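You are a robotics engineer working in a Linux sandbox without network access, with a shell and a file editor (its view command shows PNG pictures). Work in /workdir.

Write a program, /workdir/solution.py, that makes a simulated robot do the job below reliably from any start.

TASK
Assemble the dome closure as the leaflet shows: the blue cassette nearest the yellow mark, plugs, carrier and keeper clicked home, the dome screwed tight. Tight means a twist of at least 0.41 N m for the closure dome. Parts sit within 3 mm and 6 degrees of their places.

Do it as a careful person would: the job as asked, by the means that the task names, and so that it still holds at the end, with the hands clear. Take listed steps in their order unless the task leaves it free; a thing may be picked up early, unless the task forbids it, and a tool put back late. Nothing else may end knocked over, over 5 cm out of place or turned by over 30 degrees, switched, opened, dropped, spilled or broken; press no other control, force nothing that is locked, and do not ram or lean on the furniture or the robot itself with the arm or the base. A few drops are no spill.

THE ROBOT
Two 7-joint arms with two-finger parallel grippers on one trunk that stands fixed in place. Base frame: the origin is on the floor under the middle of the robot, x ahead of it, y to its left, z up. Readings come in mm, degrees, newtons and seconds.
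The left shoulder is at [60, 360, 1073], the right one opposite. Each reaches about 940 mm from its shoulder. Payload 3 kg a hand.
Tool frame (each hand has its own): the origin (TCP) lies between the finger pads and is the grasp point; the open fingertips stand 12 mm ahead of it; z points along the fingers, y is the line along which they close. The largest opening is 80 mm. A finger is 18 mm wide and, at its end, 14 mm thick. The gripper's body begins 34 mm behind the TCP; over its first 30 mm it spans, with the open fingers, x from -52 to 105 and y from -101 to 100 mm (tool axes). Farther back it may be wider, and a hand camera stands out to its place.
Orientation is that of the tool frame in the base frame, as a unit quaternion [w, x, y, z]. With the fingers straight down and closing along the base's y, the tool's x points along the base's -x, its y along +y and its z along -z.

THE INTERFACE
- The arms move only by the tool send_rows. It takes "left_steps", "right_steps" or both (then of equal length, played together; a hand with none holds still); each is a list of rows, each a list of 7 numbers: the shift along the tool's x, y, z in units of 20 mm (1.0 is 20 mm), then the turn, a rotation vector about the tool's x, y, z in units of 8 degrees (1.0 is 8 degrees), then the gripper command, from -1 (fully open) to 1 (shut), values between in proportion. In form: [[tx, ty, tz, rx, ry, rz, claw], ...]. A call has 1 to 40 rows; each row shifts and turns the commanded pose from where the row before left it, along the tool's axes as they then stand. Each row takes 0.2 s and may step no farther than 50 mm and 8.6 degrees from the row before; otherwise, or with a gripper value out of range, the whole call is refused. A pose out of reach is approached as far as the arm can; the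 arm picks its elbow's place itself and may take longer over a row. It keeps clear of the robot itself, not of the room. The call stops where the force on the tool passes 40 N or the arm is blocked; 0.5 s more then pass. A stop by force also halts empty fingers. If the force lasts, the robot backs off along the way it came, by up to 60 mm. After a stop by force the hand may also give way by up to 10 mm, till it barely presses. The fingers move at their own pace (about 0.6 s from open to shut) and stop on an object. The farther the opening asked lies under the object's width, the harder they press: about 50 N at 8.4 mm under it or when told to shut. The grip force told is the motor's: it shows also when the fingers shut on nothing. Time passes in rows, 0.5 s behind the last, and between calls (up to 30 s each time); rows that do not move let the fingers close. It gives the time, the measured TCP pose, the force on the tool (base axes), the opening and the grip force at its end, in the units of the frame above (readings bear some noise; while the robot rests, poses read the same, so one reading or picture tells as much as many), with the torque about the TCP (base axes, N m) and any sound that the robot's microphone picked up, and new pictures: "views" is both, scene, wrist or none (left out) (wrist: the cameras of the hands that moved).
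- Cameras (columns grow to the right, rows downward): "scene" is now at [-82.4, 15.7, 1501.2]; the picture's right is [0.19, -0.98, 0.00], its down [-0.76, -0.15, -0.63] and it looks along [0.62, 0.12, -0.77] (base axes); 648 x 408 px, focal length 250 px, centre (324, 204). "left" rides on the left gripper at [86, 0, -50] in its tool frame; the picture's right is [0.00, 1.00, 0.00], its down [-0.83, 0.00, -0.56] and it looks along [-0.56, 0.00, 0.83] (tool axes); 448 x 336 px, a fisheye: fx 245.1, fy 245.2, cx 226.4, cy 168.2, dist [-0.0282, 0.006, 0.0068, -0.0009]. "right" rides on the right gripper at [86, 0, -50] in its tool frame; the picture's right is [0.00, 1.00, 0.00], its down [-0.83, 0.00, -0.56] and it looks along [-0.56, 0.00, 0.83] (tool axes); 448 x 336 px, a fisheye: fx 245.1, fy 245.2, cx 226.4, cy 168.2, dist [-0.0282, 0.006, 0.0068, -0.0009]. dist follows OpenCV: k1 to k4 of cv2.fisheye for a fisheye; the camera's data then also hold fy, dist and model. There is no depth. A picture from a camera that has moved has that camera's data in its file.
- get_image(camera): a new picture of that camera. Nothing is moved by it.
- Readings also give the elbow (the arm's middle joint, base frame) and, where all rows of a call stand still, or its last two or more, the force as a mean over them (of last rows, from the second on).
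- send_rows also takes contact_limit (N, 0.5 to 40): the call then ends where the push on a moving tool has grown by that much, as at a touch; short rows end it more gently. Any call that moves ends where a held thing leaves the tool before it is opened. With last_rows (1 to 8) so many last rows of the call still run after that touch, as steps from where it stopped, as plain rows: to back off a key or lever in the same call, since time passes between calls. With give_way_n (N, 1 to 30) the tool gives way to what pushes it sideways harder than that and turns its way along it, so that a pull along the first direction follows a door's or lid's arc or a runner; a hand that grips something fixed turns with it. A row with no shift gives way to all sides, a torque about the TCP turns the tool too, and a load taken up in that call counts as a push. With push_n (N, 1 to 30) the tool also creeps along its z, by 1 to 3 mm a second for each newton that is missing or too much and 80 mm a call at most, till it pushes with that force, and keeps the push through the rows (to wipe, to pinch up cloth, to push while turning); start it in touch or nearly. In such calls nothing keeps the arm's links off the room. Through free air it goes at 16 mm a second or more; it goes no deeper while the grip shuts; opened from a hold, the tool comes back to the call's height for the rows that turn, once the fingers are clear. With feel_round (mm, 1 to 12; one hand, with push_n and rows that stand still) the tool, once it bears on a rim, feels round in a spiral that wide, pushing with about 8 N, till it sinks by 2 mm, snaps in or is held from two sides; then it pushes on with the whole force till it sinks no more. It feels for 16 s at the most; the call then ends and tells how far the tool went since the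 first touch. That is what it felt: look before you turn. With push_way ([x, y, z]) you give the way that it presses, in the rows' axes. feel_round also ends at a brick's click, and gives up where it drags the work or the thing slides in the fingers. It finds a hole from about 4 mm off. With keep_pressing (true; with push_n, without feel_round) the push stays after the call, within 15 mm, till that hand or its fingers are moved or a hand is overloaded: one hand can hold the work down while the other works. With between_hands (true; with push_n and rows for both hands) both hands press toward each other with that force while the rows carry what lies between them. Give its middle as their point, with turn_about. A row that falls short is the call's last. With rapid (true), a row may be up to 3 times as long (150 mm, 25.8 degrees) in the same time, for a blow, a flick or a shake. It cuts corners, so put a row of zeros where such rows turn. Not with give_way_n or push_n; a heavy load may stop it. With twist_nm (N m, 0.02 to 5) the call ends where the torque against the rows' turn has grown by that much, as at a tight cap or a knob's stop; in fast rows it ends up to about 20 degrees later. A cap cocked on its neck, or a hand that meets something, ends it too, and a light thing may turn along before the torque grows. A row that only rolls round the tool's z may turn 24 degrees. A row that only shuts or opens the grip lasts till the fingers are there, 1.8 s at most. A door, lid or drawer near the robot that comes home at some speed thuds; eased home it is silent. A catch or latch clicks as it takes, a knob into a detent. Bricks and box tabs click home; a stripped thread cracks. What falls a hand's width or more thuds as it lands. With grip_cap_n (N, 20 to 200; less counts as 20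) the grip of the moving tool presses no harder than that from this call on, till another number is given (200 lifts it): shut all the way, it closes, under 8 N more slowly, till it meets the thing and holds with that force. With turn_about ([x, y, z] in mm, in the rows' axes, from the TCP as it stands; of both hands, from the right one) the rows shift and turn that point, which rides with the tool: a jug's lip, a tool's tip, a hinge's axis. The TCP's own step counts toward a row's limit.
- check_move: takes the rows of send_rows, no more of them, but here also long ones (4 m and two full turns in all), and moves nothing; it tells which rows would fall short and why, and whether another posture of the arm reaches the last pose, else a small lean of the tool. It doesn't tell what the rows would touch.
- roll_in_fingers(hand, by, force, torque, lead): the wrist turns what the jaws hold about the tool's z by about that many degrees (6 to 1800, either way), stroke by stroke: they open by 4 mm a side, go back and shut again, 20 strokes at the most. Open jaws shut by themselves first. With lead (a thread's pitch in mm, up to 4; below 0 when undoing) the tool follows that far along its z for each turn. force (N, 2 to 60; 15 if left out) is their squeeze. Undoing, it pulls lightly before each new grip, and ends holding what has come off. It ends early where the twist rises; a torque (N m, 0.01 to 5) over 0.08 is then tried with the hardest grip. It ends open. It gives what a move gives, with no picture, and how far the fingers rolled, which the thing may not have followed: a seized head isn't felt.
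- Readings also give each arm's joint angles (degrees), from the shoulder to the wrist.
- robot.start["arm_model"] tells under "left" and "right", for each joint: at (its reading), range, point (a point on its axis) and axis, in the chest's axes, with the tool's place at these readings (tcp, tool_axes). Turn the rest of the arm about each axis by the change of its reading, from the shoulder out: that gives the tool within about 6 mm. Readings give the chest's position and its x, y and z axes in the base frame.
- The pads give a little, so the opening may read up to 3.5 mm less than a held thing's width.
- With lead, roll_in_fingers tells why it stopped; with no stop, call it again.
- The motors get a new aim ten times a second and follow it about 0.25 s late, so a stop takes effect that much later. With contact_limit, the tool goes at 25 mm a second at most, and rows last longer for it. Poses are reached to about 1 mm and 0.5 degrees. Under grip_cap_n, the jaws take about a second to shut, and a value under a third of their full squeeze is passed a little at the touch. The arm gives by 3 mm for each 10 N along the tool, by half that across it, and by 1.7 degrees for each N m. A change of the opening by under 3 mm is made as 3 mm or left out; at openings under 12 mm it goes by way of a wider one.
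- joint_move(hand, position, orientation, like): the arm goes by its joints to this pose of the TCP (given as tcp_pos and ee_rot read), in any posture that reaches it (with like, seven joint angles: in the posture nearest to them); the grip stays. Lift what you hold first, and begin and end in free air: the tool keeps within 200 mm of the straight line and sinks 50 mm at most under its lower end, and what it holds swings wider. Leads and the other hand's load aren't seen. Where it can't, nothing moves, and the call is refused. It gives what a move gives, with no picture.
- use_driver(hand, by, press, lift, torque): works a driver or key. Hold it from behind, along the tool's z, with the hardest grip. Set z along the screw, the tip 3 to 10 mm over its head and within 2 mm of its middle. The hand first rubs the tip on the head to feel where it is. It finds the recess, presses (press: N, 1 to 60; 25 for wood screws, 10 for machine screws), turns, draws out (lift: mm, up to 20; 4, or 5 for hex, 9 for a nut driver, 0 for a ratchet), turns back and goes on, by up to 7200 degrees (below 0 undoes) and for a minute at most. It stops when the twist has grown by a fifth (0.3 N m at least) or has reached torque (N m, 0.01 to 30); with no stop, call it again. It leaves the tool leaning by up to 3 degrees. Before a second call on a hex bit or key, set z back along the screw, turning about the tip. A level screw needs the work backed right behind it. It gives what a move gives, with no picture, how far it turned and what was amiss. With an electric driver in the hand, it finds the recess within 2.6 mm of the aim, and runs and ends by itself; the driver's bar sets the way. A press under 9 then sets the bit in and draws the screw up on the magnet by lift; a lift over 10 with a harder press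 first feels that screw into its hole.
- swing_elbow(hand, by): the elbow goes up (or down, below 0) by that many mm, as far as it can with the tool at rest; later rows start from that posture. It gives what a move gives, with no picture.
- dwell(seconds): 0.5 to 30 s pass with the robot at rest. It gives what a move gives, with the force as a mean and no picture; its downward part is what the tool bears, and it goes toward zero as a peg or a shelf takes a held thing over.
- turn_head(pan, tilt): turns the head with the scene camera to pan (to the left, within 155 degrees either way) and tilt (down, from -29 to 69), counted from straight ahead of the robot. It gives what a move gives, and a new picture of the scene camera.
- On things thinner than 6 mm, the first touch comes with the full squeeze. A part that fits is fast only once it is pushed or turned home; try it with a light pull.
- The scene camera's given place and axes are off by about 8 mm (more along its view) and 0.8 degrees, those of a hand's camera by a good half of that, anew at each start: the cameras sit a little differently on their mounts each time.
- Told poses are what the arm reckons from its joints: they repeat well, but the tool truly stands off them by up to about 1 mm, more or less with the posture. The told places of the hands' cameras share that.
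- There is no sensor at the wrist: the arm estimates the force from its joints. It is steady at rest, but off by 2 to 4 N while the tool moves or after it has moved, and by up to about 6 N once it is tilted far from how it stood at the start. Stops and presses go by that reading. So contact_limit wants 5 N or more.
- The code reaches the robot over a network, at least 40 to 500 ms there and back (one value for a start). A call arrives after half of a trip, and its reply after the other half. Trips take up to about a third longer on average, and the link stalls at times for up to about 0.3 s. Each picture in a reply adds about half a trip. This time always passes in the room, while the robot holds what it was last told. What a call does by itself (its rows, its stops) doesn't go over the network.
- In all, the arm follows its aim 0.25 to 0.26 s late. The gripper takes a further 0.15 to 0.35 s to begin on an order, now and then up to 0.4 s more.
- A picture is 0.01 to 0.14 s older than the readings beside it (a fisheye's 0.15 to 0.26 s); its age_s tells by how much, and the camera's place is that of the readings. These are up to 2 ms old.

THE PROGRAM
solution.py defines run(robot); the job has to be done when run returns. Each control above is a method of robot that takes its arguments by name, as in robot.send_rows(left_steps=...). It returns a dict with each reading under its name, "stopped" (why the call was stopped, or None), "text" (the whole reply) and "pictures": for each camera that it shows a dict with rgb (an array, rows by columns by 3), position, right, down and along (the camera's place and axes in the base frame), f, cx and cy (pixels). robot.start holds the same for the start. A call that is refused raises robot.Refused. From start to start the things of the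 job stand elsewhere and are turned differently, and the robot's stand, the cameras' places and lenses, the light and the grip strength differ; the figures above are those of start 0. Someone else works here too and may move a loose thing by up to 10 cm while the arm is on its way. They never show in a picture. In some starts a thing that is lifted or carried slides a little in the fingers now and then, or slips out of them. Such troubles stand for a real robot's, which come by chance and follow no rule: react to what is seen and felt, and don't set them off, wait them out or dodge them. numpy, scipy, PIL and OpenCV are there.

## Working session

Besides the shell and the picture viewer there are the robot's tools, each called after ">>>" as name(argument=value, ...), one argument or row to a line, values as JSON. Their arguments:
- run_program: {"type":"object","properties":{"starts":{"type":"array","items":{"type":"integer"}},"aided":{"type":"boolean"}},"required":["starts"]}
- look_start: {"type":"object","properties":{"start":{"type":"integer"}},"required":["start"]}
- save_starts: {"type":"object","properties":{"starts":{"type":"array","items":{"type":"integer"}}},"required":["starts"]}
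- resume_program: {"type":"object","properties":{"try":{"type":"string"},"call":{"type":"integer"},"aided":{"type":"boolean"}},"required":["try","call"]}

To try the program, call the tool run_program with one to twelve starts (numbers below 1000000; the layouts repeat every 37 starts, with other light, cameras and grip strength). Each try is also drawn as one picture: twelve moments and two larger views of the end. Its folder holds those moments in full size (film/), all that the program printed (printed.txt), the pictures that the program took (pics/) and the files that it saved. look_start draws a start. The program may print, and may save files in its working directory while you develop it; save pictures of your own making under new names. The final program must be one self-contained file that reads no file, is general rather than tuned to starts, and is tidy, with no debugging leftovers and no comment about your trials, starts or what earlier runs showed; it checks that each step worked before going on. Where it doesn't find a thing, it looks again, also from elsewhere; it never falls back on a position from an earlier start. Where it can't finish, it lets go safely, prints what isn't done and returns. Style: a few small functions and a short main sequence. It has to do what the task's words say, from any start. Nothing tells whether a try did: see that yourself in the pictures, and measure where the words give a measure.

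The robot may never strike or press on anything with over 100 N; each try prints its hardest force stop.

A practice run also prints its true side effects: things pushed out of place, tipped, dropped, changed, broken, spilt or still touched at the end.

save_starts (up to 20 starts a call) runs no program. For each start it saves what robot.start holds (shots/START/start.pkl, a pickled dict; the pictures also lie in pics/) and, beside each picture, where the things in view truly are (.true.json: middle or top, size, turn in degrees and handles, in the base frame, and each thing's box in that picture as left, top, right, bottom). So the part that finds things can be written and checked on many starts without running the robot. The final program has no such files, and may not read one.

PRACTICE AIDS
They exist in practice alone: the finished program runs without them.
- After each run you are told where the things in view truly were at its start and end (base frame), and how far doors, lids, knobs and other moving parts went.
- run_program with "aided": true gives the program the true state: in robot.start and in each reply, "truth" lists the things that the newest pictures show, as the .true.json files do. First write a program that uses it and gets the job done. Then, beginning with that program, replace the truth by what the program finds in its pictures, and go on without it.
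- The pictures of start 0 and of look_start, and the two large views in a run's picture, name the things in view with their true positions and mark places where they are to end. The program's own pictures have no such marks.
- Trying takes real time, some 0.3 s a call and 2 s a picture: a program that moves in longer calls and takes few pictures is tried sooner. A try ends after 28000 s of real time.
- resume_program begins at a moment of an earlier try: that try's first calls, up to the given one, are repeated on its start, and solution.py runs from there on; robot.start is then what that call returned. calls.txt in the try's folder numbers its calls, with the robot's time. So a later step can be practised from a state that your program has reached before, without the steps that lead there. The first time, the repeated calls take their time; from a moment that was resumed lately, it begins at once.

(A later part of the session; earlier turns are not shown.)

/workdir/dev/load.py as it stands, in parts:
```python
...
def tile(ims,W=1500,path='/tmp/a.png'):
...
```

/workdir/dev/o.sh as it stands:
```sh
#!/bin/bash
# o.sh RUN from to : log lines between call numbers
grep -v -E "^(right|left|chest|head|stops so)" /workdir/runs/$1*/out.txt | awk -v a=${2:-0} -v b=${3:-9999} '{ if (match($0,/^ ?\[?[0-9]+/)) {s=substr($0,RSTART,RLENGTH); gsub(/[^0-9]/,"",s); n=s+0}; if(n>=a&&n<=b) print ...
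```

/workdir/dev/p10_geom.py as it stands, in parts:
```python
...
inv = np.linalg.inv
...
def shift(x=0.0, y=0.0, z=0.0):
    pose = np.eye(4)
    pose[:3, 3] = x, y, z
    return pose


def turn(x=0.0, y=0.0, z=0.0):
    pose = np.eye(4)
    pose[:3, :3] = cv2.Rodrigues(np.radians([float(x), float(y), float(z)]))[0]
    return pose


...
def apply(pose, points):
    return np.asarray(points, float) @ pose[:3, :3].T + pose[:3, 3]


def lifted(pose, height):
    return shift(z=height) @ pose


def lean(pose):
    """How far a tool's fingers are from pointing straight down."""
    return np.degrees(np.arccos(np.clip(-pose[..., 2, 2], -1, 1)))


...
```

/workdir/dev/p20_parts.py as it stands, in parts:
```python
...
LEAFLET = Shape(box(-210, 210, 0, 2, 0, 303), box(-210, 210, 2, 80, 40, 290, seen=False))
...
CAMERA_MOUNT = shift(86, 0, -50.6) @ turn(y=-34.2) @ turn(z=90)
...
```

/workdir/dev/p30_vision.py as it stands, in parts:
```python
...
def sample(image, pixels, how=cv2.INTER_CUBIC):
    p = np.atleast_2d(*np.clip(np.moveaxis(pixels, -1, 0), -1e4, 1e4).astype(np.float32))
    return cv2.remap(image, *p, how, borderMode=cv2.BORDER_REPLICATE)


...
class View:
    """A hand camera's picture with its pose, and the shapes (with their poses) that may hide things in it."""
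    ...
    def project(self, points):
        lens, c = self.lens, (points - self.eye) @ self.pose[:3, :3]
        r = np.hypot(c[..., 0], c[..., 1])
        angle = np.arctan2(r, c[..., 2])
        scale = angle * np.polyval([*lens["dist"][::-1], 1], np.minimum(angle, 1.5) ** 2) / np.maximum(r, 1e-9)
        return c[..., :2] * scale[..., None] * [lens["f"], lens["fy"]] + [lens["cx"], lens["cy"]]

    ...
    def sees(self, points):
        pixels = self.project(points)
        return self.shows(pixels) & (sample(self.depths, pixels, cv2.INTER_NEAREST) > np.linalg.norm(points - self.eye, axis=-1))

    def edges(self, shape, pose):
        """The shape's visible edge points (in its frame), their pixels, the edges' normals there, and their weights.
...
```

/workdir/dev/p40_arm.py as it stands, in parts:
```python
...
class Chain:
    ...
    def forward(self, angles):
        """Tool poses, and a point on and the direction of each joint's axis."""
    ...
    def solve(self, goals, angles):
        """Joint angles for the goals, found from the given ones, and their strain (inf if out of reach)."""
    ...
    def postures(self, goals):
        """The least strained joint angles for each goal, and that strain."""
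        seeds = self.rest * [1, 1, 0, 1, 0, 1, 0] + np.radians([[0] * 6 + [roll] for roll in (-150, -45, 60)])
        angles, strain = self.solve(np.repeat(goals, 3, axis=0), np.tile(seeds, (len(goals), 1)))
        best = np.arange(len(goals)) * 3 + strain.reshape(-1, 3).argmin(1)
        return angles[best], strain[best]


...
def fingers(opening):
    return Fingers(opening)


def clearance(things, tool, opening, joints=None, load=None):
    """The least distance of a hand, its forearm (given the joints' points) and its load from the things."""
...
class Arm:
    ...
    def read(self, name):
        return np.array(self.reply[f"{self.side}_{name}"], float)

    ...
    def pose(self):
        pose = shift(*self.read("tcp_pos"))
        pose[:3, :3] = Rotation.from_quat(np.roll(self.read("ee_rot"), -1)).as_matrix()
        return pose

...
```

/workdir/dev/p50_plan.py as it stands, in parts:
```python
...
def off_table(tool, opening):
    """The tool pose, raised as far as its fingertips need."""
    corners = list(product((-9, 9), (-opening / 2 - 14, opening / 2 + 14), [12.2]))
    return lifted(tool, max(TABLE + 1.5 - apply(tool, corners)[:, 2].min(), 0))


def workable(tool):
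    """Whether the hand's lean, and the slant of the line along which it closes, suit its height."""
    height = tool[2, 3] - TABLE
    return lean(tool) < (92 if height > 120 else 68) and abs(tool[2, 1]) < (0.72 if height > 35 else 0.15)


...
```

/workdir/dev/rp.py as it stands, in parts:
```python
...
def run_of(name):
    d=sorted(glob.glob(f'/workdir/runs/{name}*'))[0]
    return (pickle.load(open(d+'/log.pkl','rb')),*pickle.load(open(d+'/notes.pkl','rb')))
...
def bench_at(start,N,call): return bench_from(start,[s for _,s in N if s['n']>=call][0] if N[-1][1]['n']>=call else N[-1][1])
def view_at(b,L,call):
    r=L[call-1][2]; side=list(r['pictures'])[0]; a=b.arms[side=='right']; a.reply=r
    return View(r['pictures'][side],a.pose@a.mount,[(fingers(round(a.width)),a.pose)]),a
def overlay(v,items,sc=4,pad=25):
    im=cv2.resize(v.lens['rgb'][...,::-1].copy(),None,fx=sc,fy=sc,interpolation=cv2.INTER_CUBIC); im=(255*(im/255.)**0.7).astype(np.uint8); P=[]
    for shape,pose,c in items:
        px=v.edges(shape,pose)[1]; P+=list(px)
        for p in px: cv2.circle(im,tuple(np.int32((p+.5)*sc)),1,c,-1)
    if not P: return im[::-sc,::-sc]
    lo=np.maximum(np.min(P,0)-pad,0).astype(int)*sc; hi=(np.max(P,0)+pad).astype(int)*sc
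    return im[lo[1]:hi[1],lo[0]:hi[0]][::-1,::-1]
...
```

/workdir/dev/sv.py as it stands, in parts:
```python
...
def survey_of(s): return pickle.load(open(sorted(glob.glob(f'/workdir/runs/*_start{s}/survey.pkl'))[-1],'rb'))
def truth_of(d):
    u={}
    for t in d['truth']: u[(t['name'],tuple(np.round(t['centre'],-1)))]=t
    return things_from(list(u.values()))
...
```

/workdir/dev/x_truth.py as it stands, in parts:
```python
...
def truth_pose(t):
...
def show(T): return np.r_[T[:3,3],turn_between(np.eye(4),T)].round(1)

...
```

```bash
cd /workdir/runs; grep -h -E "dome held" 030*/out.txt | sed -E 's/ +/ /g; s/\[ /[/g' | cut -d' ' -f3- | cut -c1-90 | head -30; cd ../dev; cat t10.py | head -30; ./o.sh 030_start43 0 9999 130 | grep -E "PLAN|again|found" | tail -8
```

```text
dome held q0.30 n74 [-0. 0.1 0.1 -0.2 -0.4 0.2] E[-1. -0. 2.]
dome held q0.69 n73 [-0. 0. 0.1 0. -0.1 -0. ] E[-1. 0. 1.]
dome held q0.72 n74 [0. 0. 0.1 -0. -0.1 0. ] E[0. -0. -0.]
dome held q0.72 n74 [0. -0. 0. -0. 0. 0.] E[-0. -1. 0.]
dome held q0.15 n66 [0. 0. 0. 0. -0. -0.] E[0. -0. 2.]
dome held q0.61 n101 [0. 0. 0.2 0. -0.3 -0. ] E[-0. -0. -0.]
dome held q0.55 n101 [0. 0. 0.1 -0. -0.1 0. ] E[0. 0. 1.]
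dome held q0.54 n101 [0. 0. 0. 0. -0. -0.] E[0. -0. -0.]
dome held q0.73 n65 [-0. 0.1 0.2 -0.1 -0.3 0.2] E[-0. 0. 1.]
dome held q0.65 n64 [0. 0.2 -0.1 -0.1 0.3 0.2] E[1. -1. -0.]
dome held q0.67 n64 [0. 0.1 -0.1 0. 0. -0. ] E[0. -1. -1.]
dome held q0.65 n57 [-0.1 0.1 0.2 -0.1 -1.1 0.2] E[0. 1. -1.]
dome held q0.59 n58 [-0.1 -0. 0.1 -0. -0.1 0. ] E[0. 1. -0.]
dome held q0.62 n57 [-0.1 -0. 0.1 0. 0.1 -0. ] E[0. 1. -1.]
dome held q0.61 n194 [-0.1 0. -0. -0.2 0.2 0.1] E[-0. 0. 1.]
dome held q0.68 n194 [-0.1 -0. -0.1 -0.1 0. 0. ] E[0. -0. 1.]
dome held q0.64 n194 [-0. -0. 0.1 -0. 0. 0. ] E[-0. -0. 1.]
exec(open('t8.py').read().split("\nif __n"+"ame__")[0])
def bench_of(s,upto=9):
    T,arms=world(s); b=R(); b.base=T['base']; b.dome=T['dome']; b.things=b.base.things; b.arms=arms; b.spots=hull_spots(T); b.dome.seat=shift(z=41)
    for m,rel in SEATS[:upto]: b.base.mounted[T[m]]=(rel if m!='ring' else shift(z=24))
    b.base.put(b.base.pose); return T,b
def sim_slide(b):
    base=b.base; holds=pickups(b.arms,base,base.pose); print('[holds',len(holds),end='] ')
    for goal,hold in product(stages(base,b.spots),holds):
        if slide_path(b,hold,goal) is not None and screw_ways(b,goal):
            print('slide',hold.arm.side[0],gi(base,hold.grip),(goal-base.pose)[:2,3].round(),turn_between(base.pose,goal)[2].round(),end=' '); base.put(goal); return True
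    print('NO SLIDE',end=' ')
if __name__=='__main__':
  for s in eval(sys.argv[1]):
    t0=time.time(); T,b=bench_of(s,7); print(s,end=' ')
    for n,rel in SEATS[7:]:
        th=T[n]
        for k in range(4):
            seat=b.base.pose@rel; m=plan(b.arms,th,seat,stages(th,b.spots))
            if not m:
                if not sim_slide(b): break
                continue
            print(f"{n[:2]}:{m.pick.arm.side[0]}{gi(th,m.pick.grip)}({m.cost:.1f})",end=' '); th.pose=m.goal
            if m.goal is seat: break
        b.base.mounted[th]=rel; b.base.put(b.base.pose)
    w=screw_ways(b,b.base.pose) or (sim_slide(b) and screw_ways(b,b.base.pose))
    print((w[0].arm.side[0],gi(b.base,w[0].grip)) if w else 'XXX',f'{time.time()-t0:.0f}s',flush=True)
 262 second plug found q0.77 n138 [0.2 -0.1 -0. -0. 0. -0. ] E[1. -0. -0.]
second plug: no way to take the second plug; trying again
 270 base found q0.46 n792 [-0.2 0.4 0. -0. -0. -0.1] E[0. 0. -0.]
 276 second plug found q0.80 n138 [0. 0.3 -0. 0.4 0. 0. ] E[1. 0. -0.]
second plug: no way to take the second plug; trying again
 284 base found q0.49 n794 [0.5 -0.5 0. 0. 0. -0.1] E[1. -0. -0.]
 290 second plug found q0.79 n138 [0.3 -0.3 -0. -0.2 0. -0. ] E[1. 0. -0.]
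second plug: no way to take the second plug; trying again
```

```bash
cd /workdir/dev; export OMP_NUM_THREADS=1 OPENBLAS_NUM_THREADS=1; cat load.py; cat > u1.py <<'E'
exec(open('rp.py').read())
np.set_printoptions(precision=2,suppress=True,linewidth=200)
for name,call,tn in (('030_start43',290,'second plug'),):
    L,start,N=run_of(name); b=bench_at(start,N,call); th=b.T[tn]
    for t in b.things: print(t.name, show(t.pose))
    print(th.pose[:3,2])
    for arm in b.arms:
      for i,g in enumerate(th.kind.grips):
        tools=[th.pose@turn(z=s)@g.pose for s in th.kind.spins]
        tools=np.array([off_table(t,g.opening) for t in tools if workable(t)])
        if not len(tools): continue
        ang,st=arm.chain.postures(tools)
        near=np.concatenate([tools@shift(z=-50),lifted(tools,40)])
        st2=arm.chain.solve(near,np.tile(ang,(2,1)))[1].reshape(2,-1).max(0)
        others=[t for t in b.things if t is not th]
        print(arm.side,i,[(int(lean(t)),round(s,1),round(s2,1),round(clearance(others,t,g.opening,arm.chain.forward(a[None])[1][0]))) for t,s,s2,a in zip(tools,st,st2,ang) if np.isfinite(s)])
E
python u1.py
```

```text
import pickle,time,json,glob
for f in sorted(glob.glob('/workdir/dev/p[0-9]*.py')): exec(open(f).read())
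np.set_printoptions(precision=2,suppress=True,linewidth=200)
def start_of(s): return pickle.load(open(f'/workdir/shots/{s}/start.pkl','rb'))
def things_of(s):
    th={}
    for c in ['scene','left','right']:
        for t in json.load(open(f'/workdir/shots/{s}/pics/000_{c}.true.json'))['things']: th[(t['name'],tuple(t['centre']))]=t
    return list(th.values())
def tile(ims,W=1500,path='/tmp/a.png'):
    rows=[[]]
    for im in ims:
        if rows[-1] and sum(i.shape[1] for i in rows[-1])+im.shape[1]>W: rows.append([])
        rows[-1].append(im)
    W=max(sum(i.shape[1] for i in r) for r in rows); out=[]
    for r in rows:
        H=max(i.shape[0] for i in r); R=np.hstack([np.pad(i,((0,H-i.shape[0]),(0,0),(0,0))) for i in r]); out.append(np.pad(R,((0,0),(0,W-R.shape[1]),(0,0))))
    cv2.imwrite(path,np.vstack(out))
def note(*a): pass
leaflet [893.2 214.  740.  -26.9  14.9 -56.6]
base [688.7  64.7 740.   -0.    0.  -49.2]
dome [816.   25.  787.   34.9  85.  -34.9]
green cassette [471.5 173.7 748.    0.   -0.  -82.4]
orange cassette [554.8 184.9 748.    0.   -0.  -82.4]
blue cassette [513.1 179.3 748.    0.   -0.  -82.4]
stand [513.2 179.3 740.    0.   -0.  -82.4]
carrier [ 560.4 -127.3  755.    36.9  104.9  104.9]
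ring [688.7  64.7 764.   -0.    0.  -49.2]
keeper [539.   30.3 739.9   0.   -0.   19.8]
first plug [710.6  83.7 784.3  -0.    0.  -49.2]
second plug [ 907.6 -133.1  747.9   87.7   55.2  -87.7]
[-0.43 -0.9  -0.  ]
left 0 []
left 2 []
left 3 []
left 4 []
left 5 []
left 6 []
left 7 []
left 8 []
left 9 []
right 0 []
right 2 []
right 3 []
right 4 []
right 5 []
right 6 []
right 7 []
right 8 [(44, np.float64(1.2), np.float64(0.7), -25), (59, np.float64(1.9), np.float64(inf), -57)]
right 9 [(44, np.float64(0.9), np.float64(0.4), -21), (59, np.float64(0.8), np.float64(0.4), -7)]
```

```bash
cd /workdir/dev; export OMP_NUM_THREADS=1 OPENBLAS_NUM_THREADS=1; cat > u2.py <<'E'
import pickle,glob,sys,numpy as np
for d in sorted(sum((glob.glob(f'/workdir/runs/{a}*') for a in sys.argv[1:]),[])):
    try: L=pickle.load(open(d+'/log.pkl','rb'))
    except Exception as e: continue
    seen={}; out=[]; touched=set()
    for i,(n,k,r) in enumerate(L):
        for s in('left','right'):
            for key,(c,y) in seen.items():
                if np.linalg.norm(np.array(r[s+'_tcp_pos'])-c)<(100 if 'dome' in key[0] or 'base' in key[0] else 60) and r[s+'_grip_force']>3: touched.add(key)
        T=r.get('truth') or []
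        if not r.get('pictures'): continue
        for t in T:
            c=np.array(t['centre'],float)
            ks=[k for k in seen if k[0]==t['name']]
            if t['name']=='port plug' and len(ks)<2 and all(np.linalg.norm(seen[k][0]-c)>3 for k in ks): ks=[]
            if not ks: seen[(t['name'],len(seen))]=(c,t['yaw']); continue
            key=min(ks,key=lambda k:np.linalg.norm(seen[k][0]-c))
            if np.linalg.norm(seen[key][0]-c)>8 and key not in touched and abs(c[2]-seen[key][0][2])<3 and 'splice' not in key[0]:
                out.append(f"{i}:{key[0].split()[-1]} {seen[key][0][:2].astype(int)}+{(c-seen[key][0])[:2].astype(int)} yaw{t['yaw']-seen[key][1]:.0f}")
            if key not in touched: seen[key]=(c,t['yaw'])
    print(d[-11:],'; '.join(out[:4]))
E
python u2.py 02 03
```

```text
023_start39 
024_start39 
028_start37 74:plug [502  49]+[ 88 -30] yaw29; 74:plug [590  19]+[-88  30] yaw-29; 77:plug [502  49]+[ 88 -30] yaw29; 77:plug [590  19]+[-88  30] yaw-29
028_start38 
028_start40 
028_start41 
029_start37 74:plug [502  49]+[ 87 -28] yaw165; 74:plug [589  21]+[-87  28] yaw-165; 77:plug [502  49]+[ 87 -28] yaw165; 77:plug [589  21]+[-87  28] yaw-165
029_start38 
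029_start40 
029_start41 
030_start37 73:plug [502  49]+[ 88 -29] yaw-15; 73:plug [590  20]+[-88  29] yaw15; 76:plug [502  49]+[ 88 -29] yaw-15; 76:plug [590  20]+[-88  29] yaw15
030_start38 90:plug [602 178]+[ -72 -197] yaw-58
030_start41 115:plug [626  85]+[-175   13] yaw37; 119:plug [451  98]+[175 -13] yaw-37; 119:plug [626  85]+[-175   13] yaw37; 123:plug [451  98]+[175 -13] yaw-37
030_start42 73:plug [506  80]+[ 24 -79] yaw67; 73:plug [530   1]+[-24  79] yaw-67; 76:plug [506  80]+[ 24 -79] yaw67; 76:plug [530   1]+[-24  79] yaw-67
030_start43 
030_start44 198:plug [519 -77]+[18 64] yaw3; 202:plug [537 -13]+[-18 -64] yaw-3; 202:plug [519 -77]+[18 64] yaw3; 208:plug [537 -13]+[-18 -64] yaw-3
030_start45 
030_start46 37:ring [ 717 -196]+[-61  40] yaw0; 91:plug [459 -22]+[11 82] yaw228; 91:plug [470  60]+[-11 -82] yaw-228; 94:plug [459 -22]+[11 82] yaw228
```

```bash
cd /workdir/dev; export OMP_NUM_THREADS=1 OPENBLAS_NUM_THREADS=1; cat > u2.py <<'E'
import pickle,glob,sys,numpy as np
for d in sorted(sum((glob.glob(f'/workdir/runs/{a}*') for a in sys.argv[1:]),[])):
    try: L=pickle.load(open(d+'/log.pkl','rb'))
    except Exception as e: continue
    seen={}; out=[]; held=[]
    for i,(n,k,r) in enumerate(L):
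        held+=[np.array(r[s+'_tcp_pos']) for s in('left','right') if r[s+'_grip_force']>3 and i>16]
        if not r.get('pictures'): continue
        for t in r.get('truth') or []:
            c=np.array(t['centre'],float); S=seen.setdefault(t['name'],[])
            if any(np.linalg.norm(p-c)<5 for p,_ in S): continue
            near=any(np.linalg.norm(h-c)<(100 if 'dome' in t['name'] or 'base' in t['name'] else 60) for h in held)
            if len(S)>=(2 if 'plug' in t['name'] else 1) and not near and 'splice' not in t['name'] and c[2]<790:
                p,y=min(S,key=lambda s:np.linalg.norm(s[0]-c))
                tcp=min((np.linalg.norm(np.array(r[s+'_tcp_pos'])-p) for s in('left','right')))
                out.append(f"{i}:{t['name'].split()[-1]} {p[:2].astype(int)}+{(c-p)[:2].astype(int)} yaw{t['yaw']-y:.0f} d{tcp:.0f}")
            S.append((c,t['yaw']))
    if out: print(d[-11:],'; '.join(out[:4]))
E
python u2.py 01 02 03
```

```text
012_start32 15:ring [ 459 -115]+[-19 -74] yaw-1 d76
018_start36 9:base [707  33]+[-9  7] yaw-38 d159; 9:ring [706  33]+[-8  8] yaw-40 d157; 15:base [707  33]+[13  3] yaw-73 d160; 15:ring [706  33]+[14  4] yaw284 d158
029_start41 71:ring [499 -15]+[-9 -5] yaw-29 d173
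030_start45 52:ring [696  -8]+[-1 -2] yaw1 d72
030_start46 37:ring [ 717 -196]+[-61  40] yaw0 d75
```

```bash
cd /workdir/dev; export OMP_NUM_THREADS=1 OPENBLAS_NUM_THREADS=1; cat sv.py | head -40; cat > u3.py <<'E'
exec(open('rp.py').read())
for d in sorted(glob.glob('/workdir/runs/030*')+glob.glob('/workdir/runs/029*40')):
    L,start,N=run_of(d.split('/')[-1]); b=bench_at(start,N,40)
    t=[t for r in [start]+[l[2] for l in L[:40]] for t in r.get('truth') or [] if t['name']=='leaflet'][0]
    P=truth_pose(t)[1]; U=turn(x=29.5)
    print(d[-11:],t['size'],t['centre'],None if b.leaflet.pose is None else show(inv(P@U)@b.leaflet.pose@U),[ (round(n[2][1],2),n[2][2]) for n,_ in N if n[0]=='leaflet'])
E
python u3.py
```

```text
exec(open('/workdir/dev/load.py').read()); exec(open('/workdir/dev/x_truth.py').read())
import sys
def survey_of(s): return pickle.load(open(sorted(glob.glob(f'/workdir/runs/*_start{s}/survey.pkl'))[-1],'rb'))
def truth_of(d):
    u={}
    for t in d['truth']: u[(t['name'],tuple(np.round(t['centre'],-1)))]=t
    return things_from(list(u.values()))
if __name__=='__main__':
    ims=[]
    for s in eval(sys.argv[1]):
        d=survey_of(s); ims+= [d['scene']['rgb'][...,::-1]]+[v[0]['rgb'][::-1,::-1,::-1] for v in d['views']]
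    tile(ims,1560)Traceback (most recent call last):
  File "/workdir/dev/u3.py", line 3, in <module>
    L,start,N=run_of(d.split('/')[-1]); b=bench_at(start,N,40)
              ~~~~~~^^^^^^^^^^^^^^^^^^
  File "<string>", line 8, in run_of
FileNotFoundError: [Errno 2] No such file or directory: '/workdir/runs/029_start40/notes.pkl'
```

```bash
cd /workdir/dev; export OMP_NUM_THREADS=1 OPENBLAS_NUM_THREADS=1; sed -i "s/+glob.glob('\/workdir\/runs\/029\*40')//" u3.py; python u3.py; cat >> u3.py <<'E'
ims=[]
for name in ('030_start38','030_start44'):
    L,start,N=run_of(name); b=bench_at(start,N,40)
    t=[t for r in [start]+[l[2] for l in L[:40]] for t in r.get('truth') or [] if t['name']=='leaflet'][0]; P=truth_pose(t)[1]
    for c in range(13,34):
        if L[c-1][2].get('pictures'):
            v,a=view_at(b,L,c)
            if len(v.edges(LEAFLET,P)[1])>60: ims.append(overlay(v,[(LEAFLET,P,(0,255,0)),(LEAFLET,b.leaflet.pose,(0,0,255))],sc=2))
tile(ims,1600)
E
python u3.py >/dev/null
```

```text
030_start37 [420.0, 193.0, 265.0] [884.0, 409.0, 873.0] [ 8.5  7.4  0.  -0.   0.   1. ] [(0.53, 1155)]
030_start38 [420.0, 193.0, 265.0] [815.0, 330.0, 873.0] [-0.5  9.6  0.  -0.  -0.1 -2. ] [(0.55, 1203)]
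030_start41 [420.0, 193.0, 265.0] [798.0, -80.0, 873.0] [ 2.3  2.1  0.  -0.  -0.1  0.5] [(0.6, 1474)]
030_start42 [420.0, 193.0, 265.0] [945.0, 200.0, 873.0] [-0.3  4.1  0.1 -0.  -0.  -1.9] [(0.52, 1393)]
030_start43 [420.0, 193.0, 265.0] [966.0, 260.0, 873.0] [-1.1 10.9  0.  -0.   0.  -0.9] [(0.44, 1291)]
030_start44 [420.0, 193.0, 265.0] [747.0, 360.0, 873.0] None []
030_start45 [420.0, 193.0, 265.0] [926.0, 364.0, 873.0] [ 4.4  5.8  0.1 -0.  -0.   0.3] [(0.47, 1140)]
030_start46 [420.0, 193.0, 265.0] [820.0, 346.0, 873.0] [ 7.3  8.6  0.1 -0.  -0.  -1.1] [(0.58, 1142)]Traceback (most recent call last):
    m, n = a.shape[-2:]
    ^^^^
ValueError: not enough values to unpack (expected 2, got 0)

During handling of the above exception, another exception occurred:

Traceback (most recent call last):
  File "/workdir/dev/u3.py", line 14, in <module>
    if len(v.edges(LEAFLET,P)[1])>60: ims.append(overlay(v,[(LEAFLET,P,(0,255,0)),(LEAFLET,b.leaflet.pose,(0,0,255))],sc=2))
                                                 ~~~~~~~^^^^^^^^^^^^^^^^^^^^^^^^^^^^^^^^^^^^^^^^^^^^^^^^^^^^^^^^^^^^^^^^^^^
  File "<string>", line 22, in overlay
  File "<string>", line 88, in edges
numpy.linalg.LinAlgError: 0-dimensional array given. Array must be at least two-dimensional
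```

View /tmp/a.png

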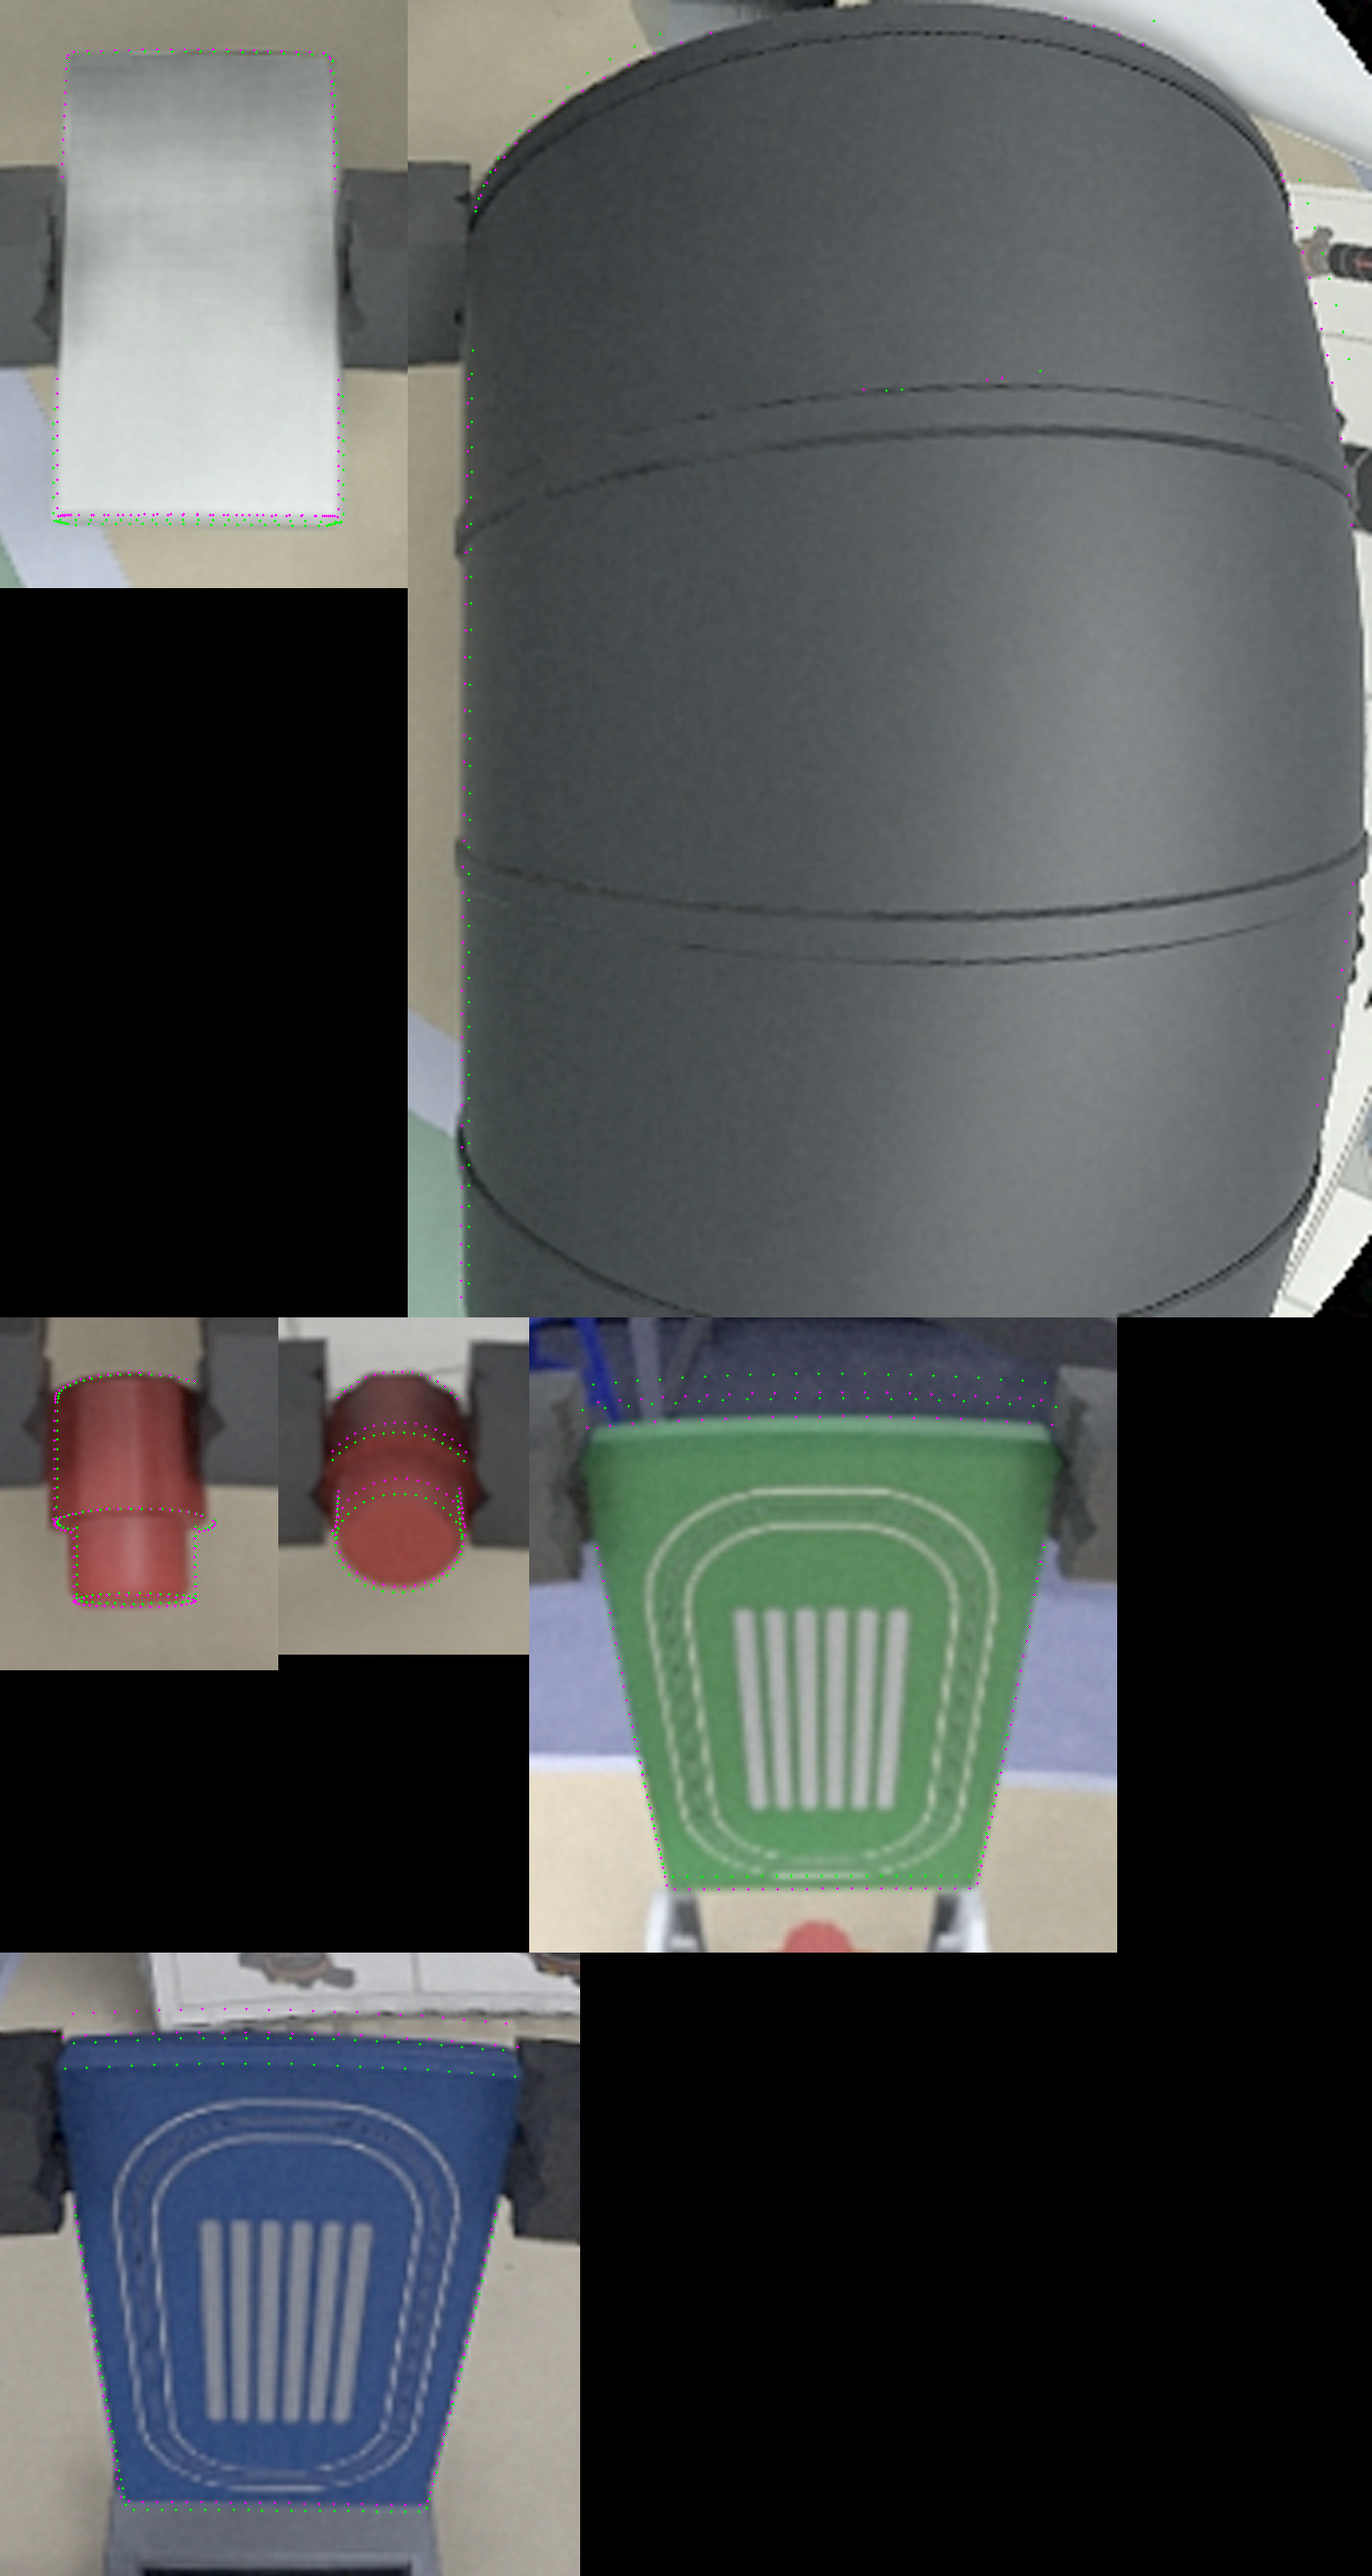

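```bash
cd /workdir/dev; export OMP_NUM_THREADS=1 OPENBLAS_NUM_THREADS=1; cat > u3.py <<'E'
exec(open('rp.py').read())
ims=[]
for name in ('030_start38','030_start44'):
    L,start,N=run_of(name); b=bench_at(start,N,40)
    t=[t for r in [start]+[l[2] for l in L[:40]] for t in r.get('truth') or [] if t['name']=='leaflet'][0]; P=truth_pose(t)[1]; k=0
    for c in range(13,34):
        if L[c-1][2].get('pictures'):
            v,a=view_at(b,L,c)
            if len(v.edges(LEAFLET,P)[1])>200 and k<2: k+=1; ims.append(overlay(v,[(LEAFLET,P,(0,255,0))]+([] if b.leaflet.pose is None else [(LEAFLET,b.leaflet.pose,(0,0,255))]),sc=2))
tile(ims,1600)
E
rm /tmp/a.png; python u3.py
```

```text
(no output)
```

View /tmp/a.png

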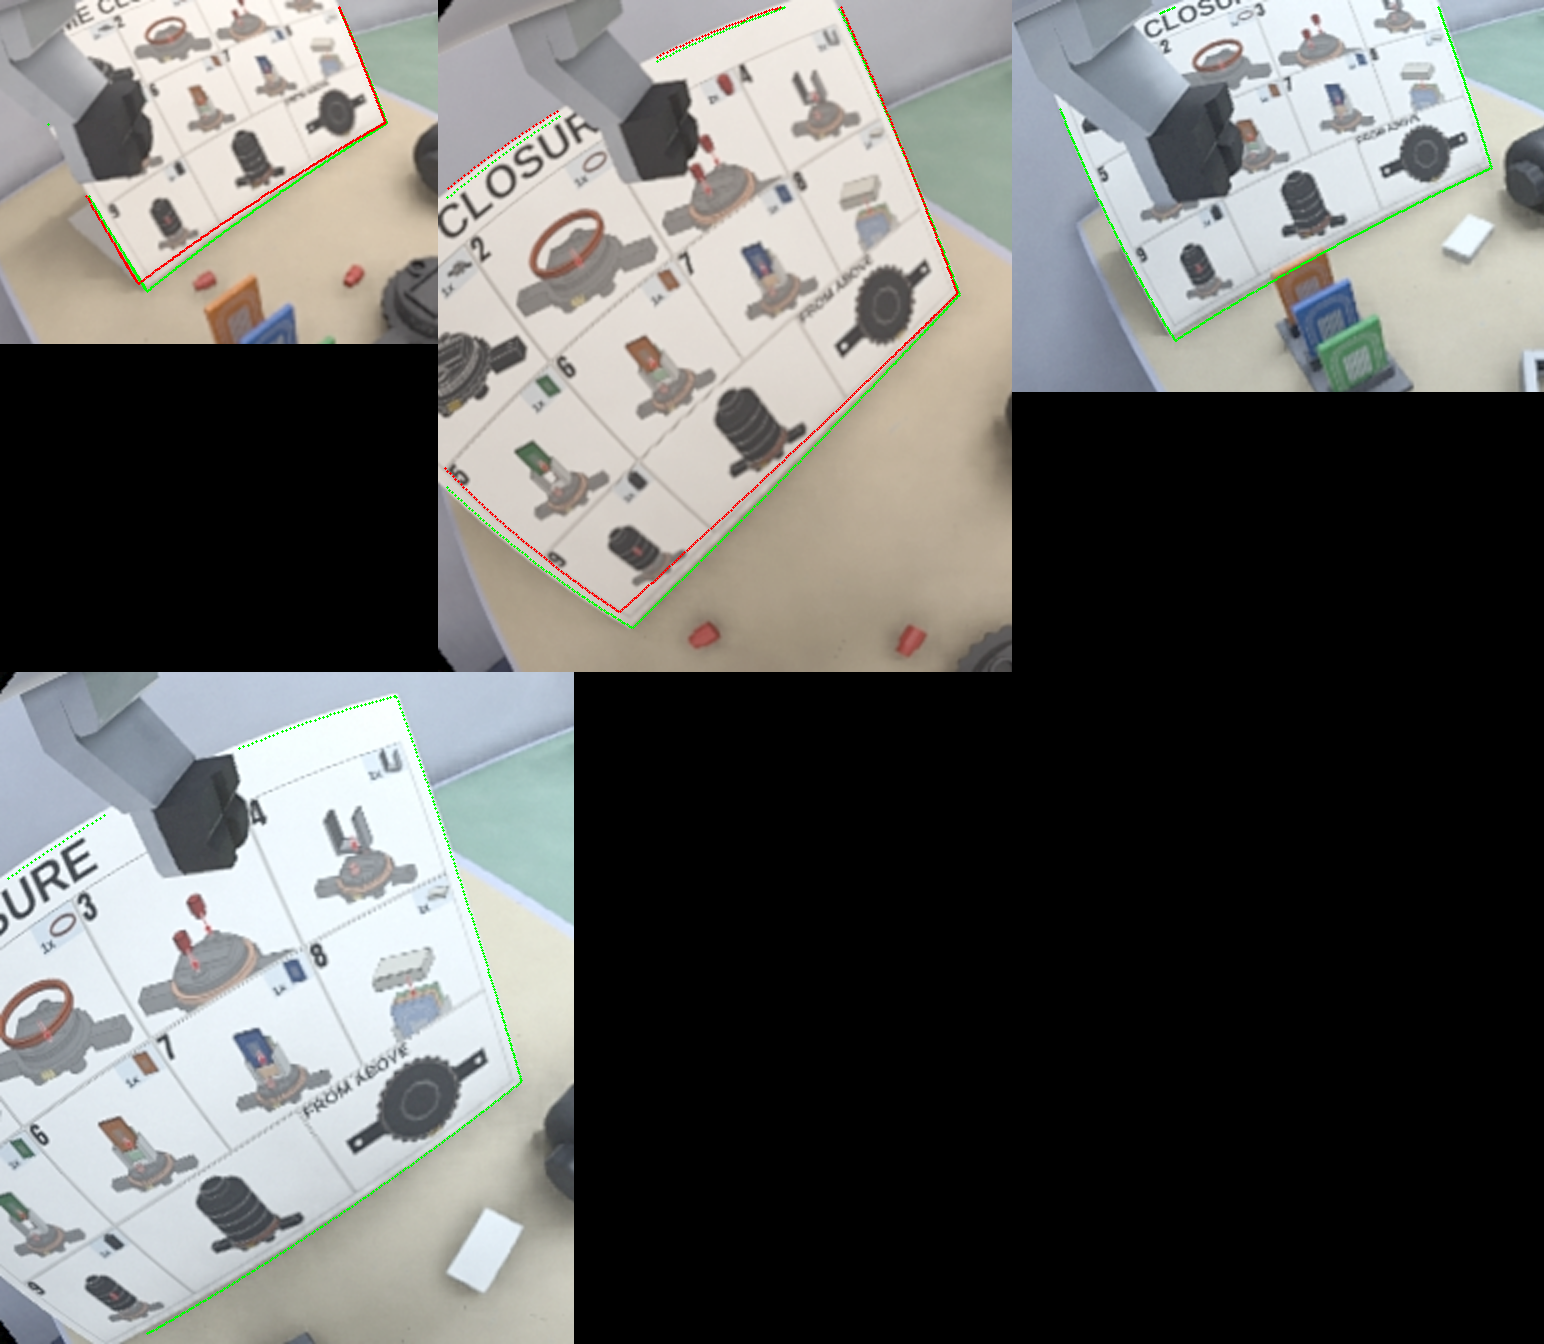

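```bash
cd /workdir/dev; export OMP_NUM_THREADS=1 OPENBLAS_NUM_THREADS=1; cat t7.py | head -30; cat > u4.py <<'E'
exec(open('/workdir/dev/sv.py').read().split("\nif __n"+"ame__")[0])
X,Z=np.meshgrid(np.arange(-230,230.),np.arange(330,-20,-1.))
G=np.dstack([X,0*X,Z]); acc=np.zeros(X.shape+(3,)); W=np.zeros(X.shape)
for s in range(37,74):
    try: d=survey_of(s)
    except IndexError: continue
    T=truth_of(d); P=T['leaflet'].pose
    for v in d['views']:
        v=View(v[0],v[1],[(fingers(80),v[1]@inv(CAMERA_MOUNT))]); p=apply(P,G); ok=v.sees(p)&(np.linalg.norm(p-v.eye,axis=-1)<450)
        acc+=sample(v.rgb,v.project(p))*ok[...,None]; W+=ok
im=acc/(W[...,None]+1e-6); g=im.mean(-1)
cv2.imwrite('/tmp/a.png',cv2.resize(im[...,::-1],None,fx=2,fy=2))
print('rows',[(int(z),int(v)) for z,v in zip(Z[:,0],np.median(g[:,40:420],1)) if z>295 and z<315 or -6<z<16 or 255<z<270])
print('cols',[(int(x),int(v)) for x,v in zip(X[0],np.median(g[80:310],0)) if 196<abs(x)<215])
E
python u4.py
```

```text
exec(open('t3.py').read().split("if __name__")[0])
def plot(T,W=380):
    im=np.full((W,W,3),255,np.uint8); sc=W/1000
    f=lambda P:np.int32(np.c_[(550-P[:,1])*sc,(1150-P[:,0])*sc])
    for sy in(360,-360):
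        c=tuple(f(np.array([[60,sy]]))[0]); cv2.circle(im,c,int(795*sc),(200,200,255),1); cv2.circle(im,c,int(890*sc),(220,220,220),1)
    for n,t in T.items():
        P=apply(t.pose,t.shape.cloud)
        if n=='leaflet': P=P[np.abs(t.shape.cloud[:,1])<3]
        col={'plug':(0,0,255),'ring':(0,128,255),'keep':(200,0,200),'carr':(150,150,0),'leaf':(0,160,0)}.get(n[:4],(0,0,0))
        for p in f(P): cv2.circle(im,tuple(p),0,col,-1)
    return im
if __name__=='__main__':
  ims=[]
  for s in eval(sys.argv[1]):
    T=things_from(things_of(s)); im=plot(T); cv2.putText(im,str(s),(5,20),0,.7,(0,0,0),2); ims.append(im); print(s,'leaflet' in T,end='; ')
  tile(ims,1530)Traceback (most recent call last):
  File "/workdir/dev/u4.py", line 7, in <module>
    T=truth_of(d); P=T['leaflet'].pose
                     ~^^^^^^^^^^^
KeyError: 'leaflet'
```

```bash
cd /workdir/dev; export OMP_NUM_THREADS=1 OPENBLAS_NUM_THREADS=1; sed -i "s/    T=truth_of(d); P=T\['leaflet'\].pose/    T=truth_of(d)\n    if 'leaflet' not in T: print('no',s); continue\n    P=T['leaflet'].pose/" u4.py; python u4.py; python -c "
exec(open('/workdir/dev/sv.py').read().split('\nif __n'+'ame__')[0])
d=survey_of(40); print(d.keys(), len(d['views']), [type(x) for x in d['views'][0]])"; ls f*.py; cat f6.py | head -40
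```

```text
no 54
rows [(314, 144), (313, 145), (312, 144), (311, 144), (310, 144), (309, 145), (308, 151), (307, 162), (306, 176), (305, 189), (304, 198), (303, 201), (302, 200), (301, 197), (300, 194), (299, 191), (298, 189), (297, 188), (296, 190), (269, 207), (268, 207), (267, 207), (266, 207), (265, 207), (264, 206), (263, 206), (262, 206), (261, 206), (260, 206), (259, 206), (258, 206), (257, 207), (256, 208), (15, 187), (14, 187), (13, 185), (12, 183), (11, 182), (10, 183), (9, 184), (8, 186), (7, 186), (6, 183), (5, 176), (4, 167), (3, 156), (2, 147), (1, 140), (0, 135), (-1, 134), (-2, 134), (-3, 136), (-4, 137), (-5, 138)]
cols [(-214, 116), (-213, 121), (-212, 132), (-211, 149), (-210, 169), (-209, 187), (-208, 198), (-207, 203), (-206, 204), (-205, 203), (-204, 201), (-203, 197), (-202, 193), (-201, 192), (-200, 194), (-199, 198), (-198, 201), (-197, 203), (197, 212), (198, 211), (199, 209), (200, 206), (201, 203), (202, 202), (203, 204), (204, 208), (205, 211), (206, 212), (207, 212), (208, 210), (209, 206), (210, 196), (211, 182), (212, 171), (213, 162), (214, 156)]
dict_keys(['views', 'truth', 'start', 'scene']) 4 [<class 'dict'>, <class 'numpy.ndarray'>, <class 'numpy.ndarray'>]
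f1.py
f2.py
f3.py
f4.py
f5.py
f6.py
fake.py
exec(open('/workdir/dev/f5.py').read().split("for s in eval")[0])
_m=measure
def measure(views,t,pose,*a,**k):
    f=_m(views,t,pose,*a,**k); print('   guess',round(err(TT,pose)),round(aerr(TT,pose)),'->',round(err(TT,f.pose)),round(aerr(TT,f.pose)),round(f.quality,2),f.count,[(o.name,round(t.shape.gap(f.pose,o.shape,o.pose,0))) for o in t.others if t.shape.gap(f.pose,o.shape,o.pose,0)<0]); return f
for s,n in eval(sys.argv[1]):
    d=survey_of(s); T=truth_of(d); things=[]; print(s,n)
    views=[View(lens,cam,[(fingers(80),tool)]) for lens,cam,tool in d['views']]
    for m in list(COL)[:list(COL).index(n)+1]:
        t=Thing(things,m,[k for k,v in KINDS.items() if v is T[m].kind][0],COL[m])
        if m!=n: t.pose=T[m].pose
    TT=T[n]; find(views,t)[ WARN:0@19.214] global loadsave.cpp:1063 imwrite_ Unsupported depth image for selected encoder is fallbacked to CV_8U.
```

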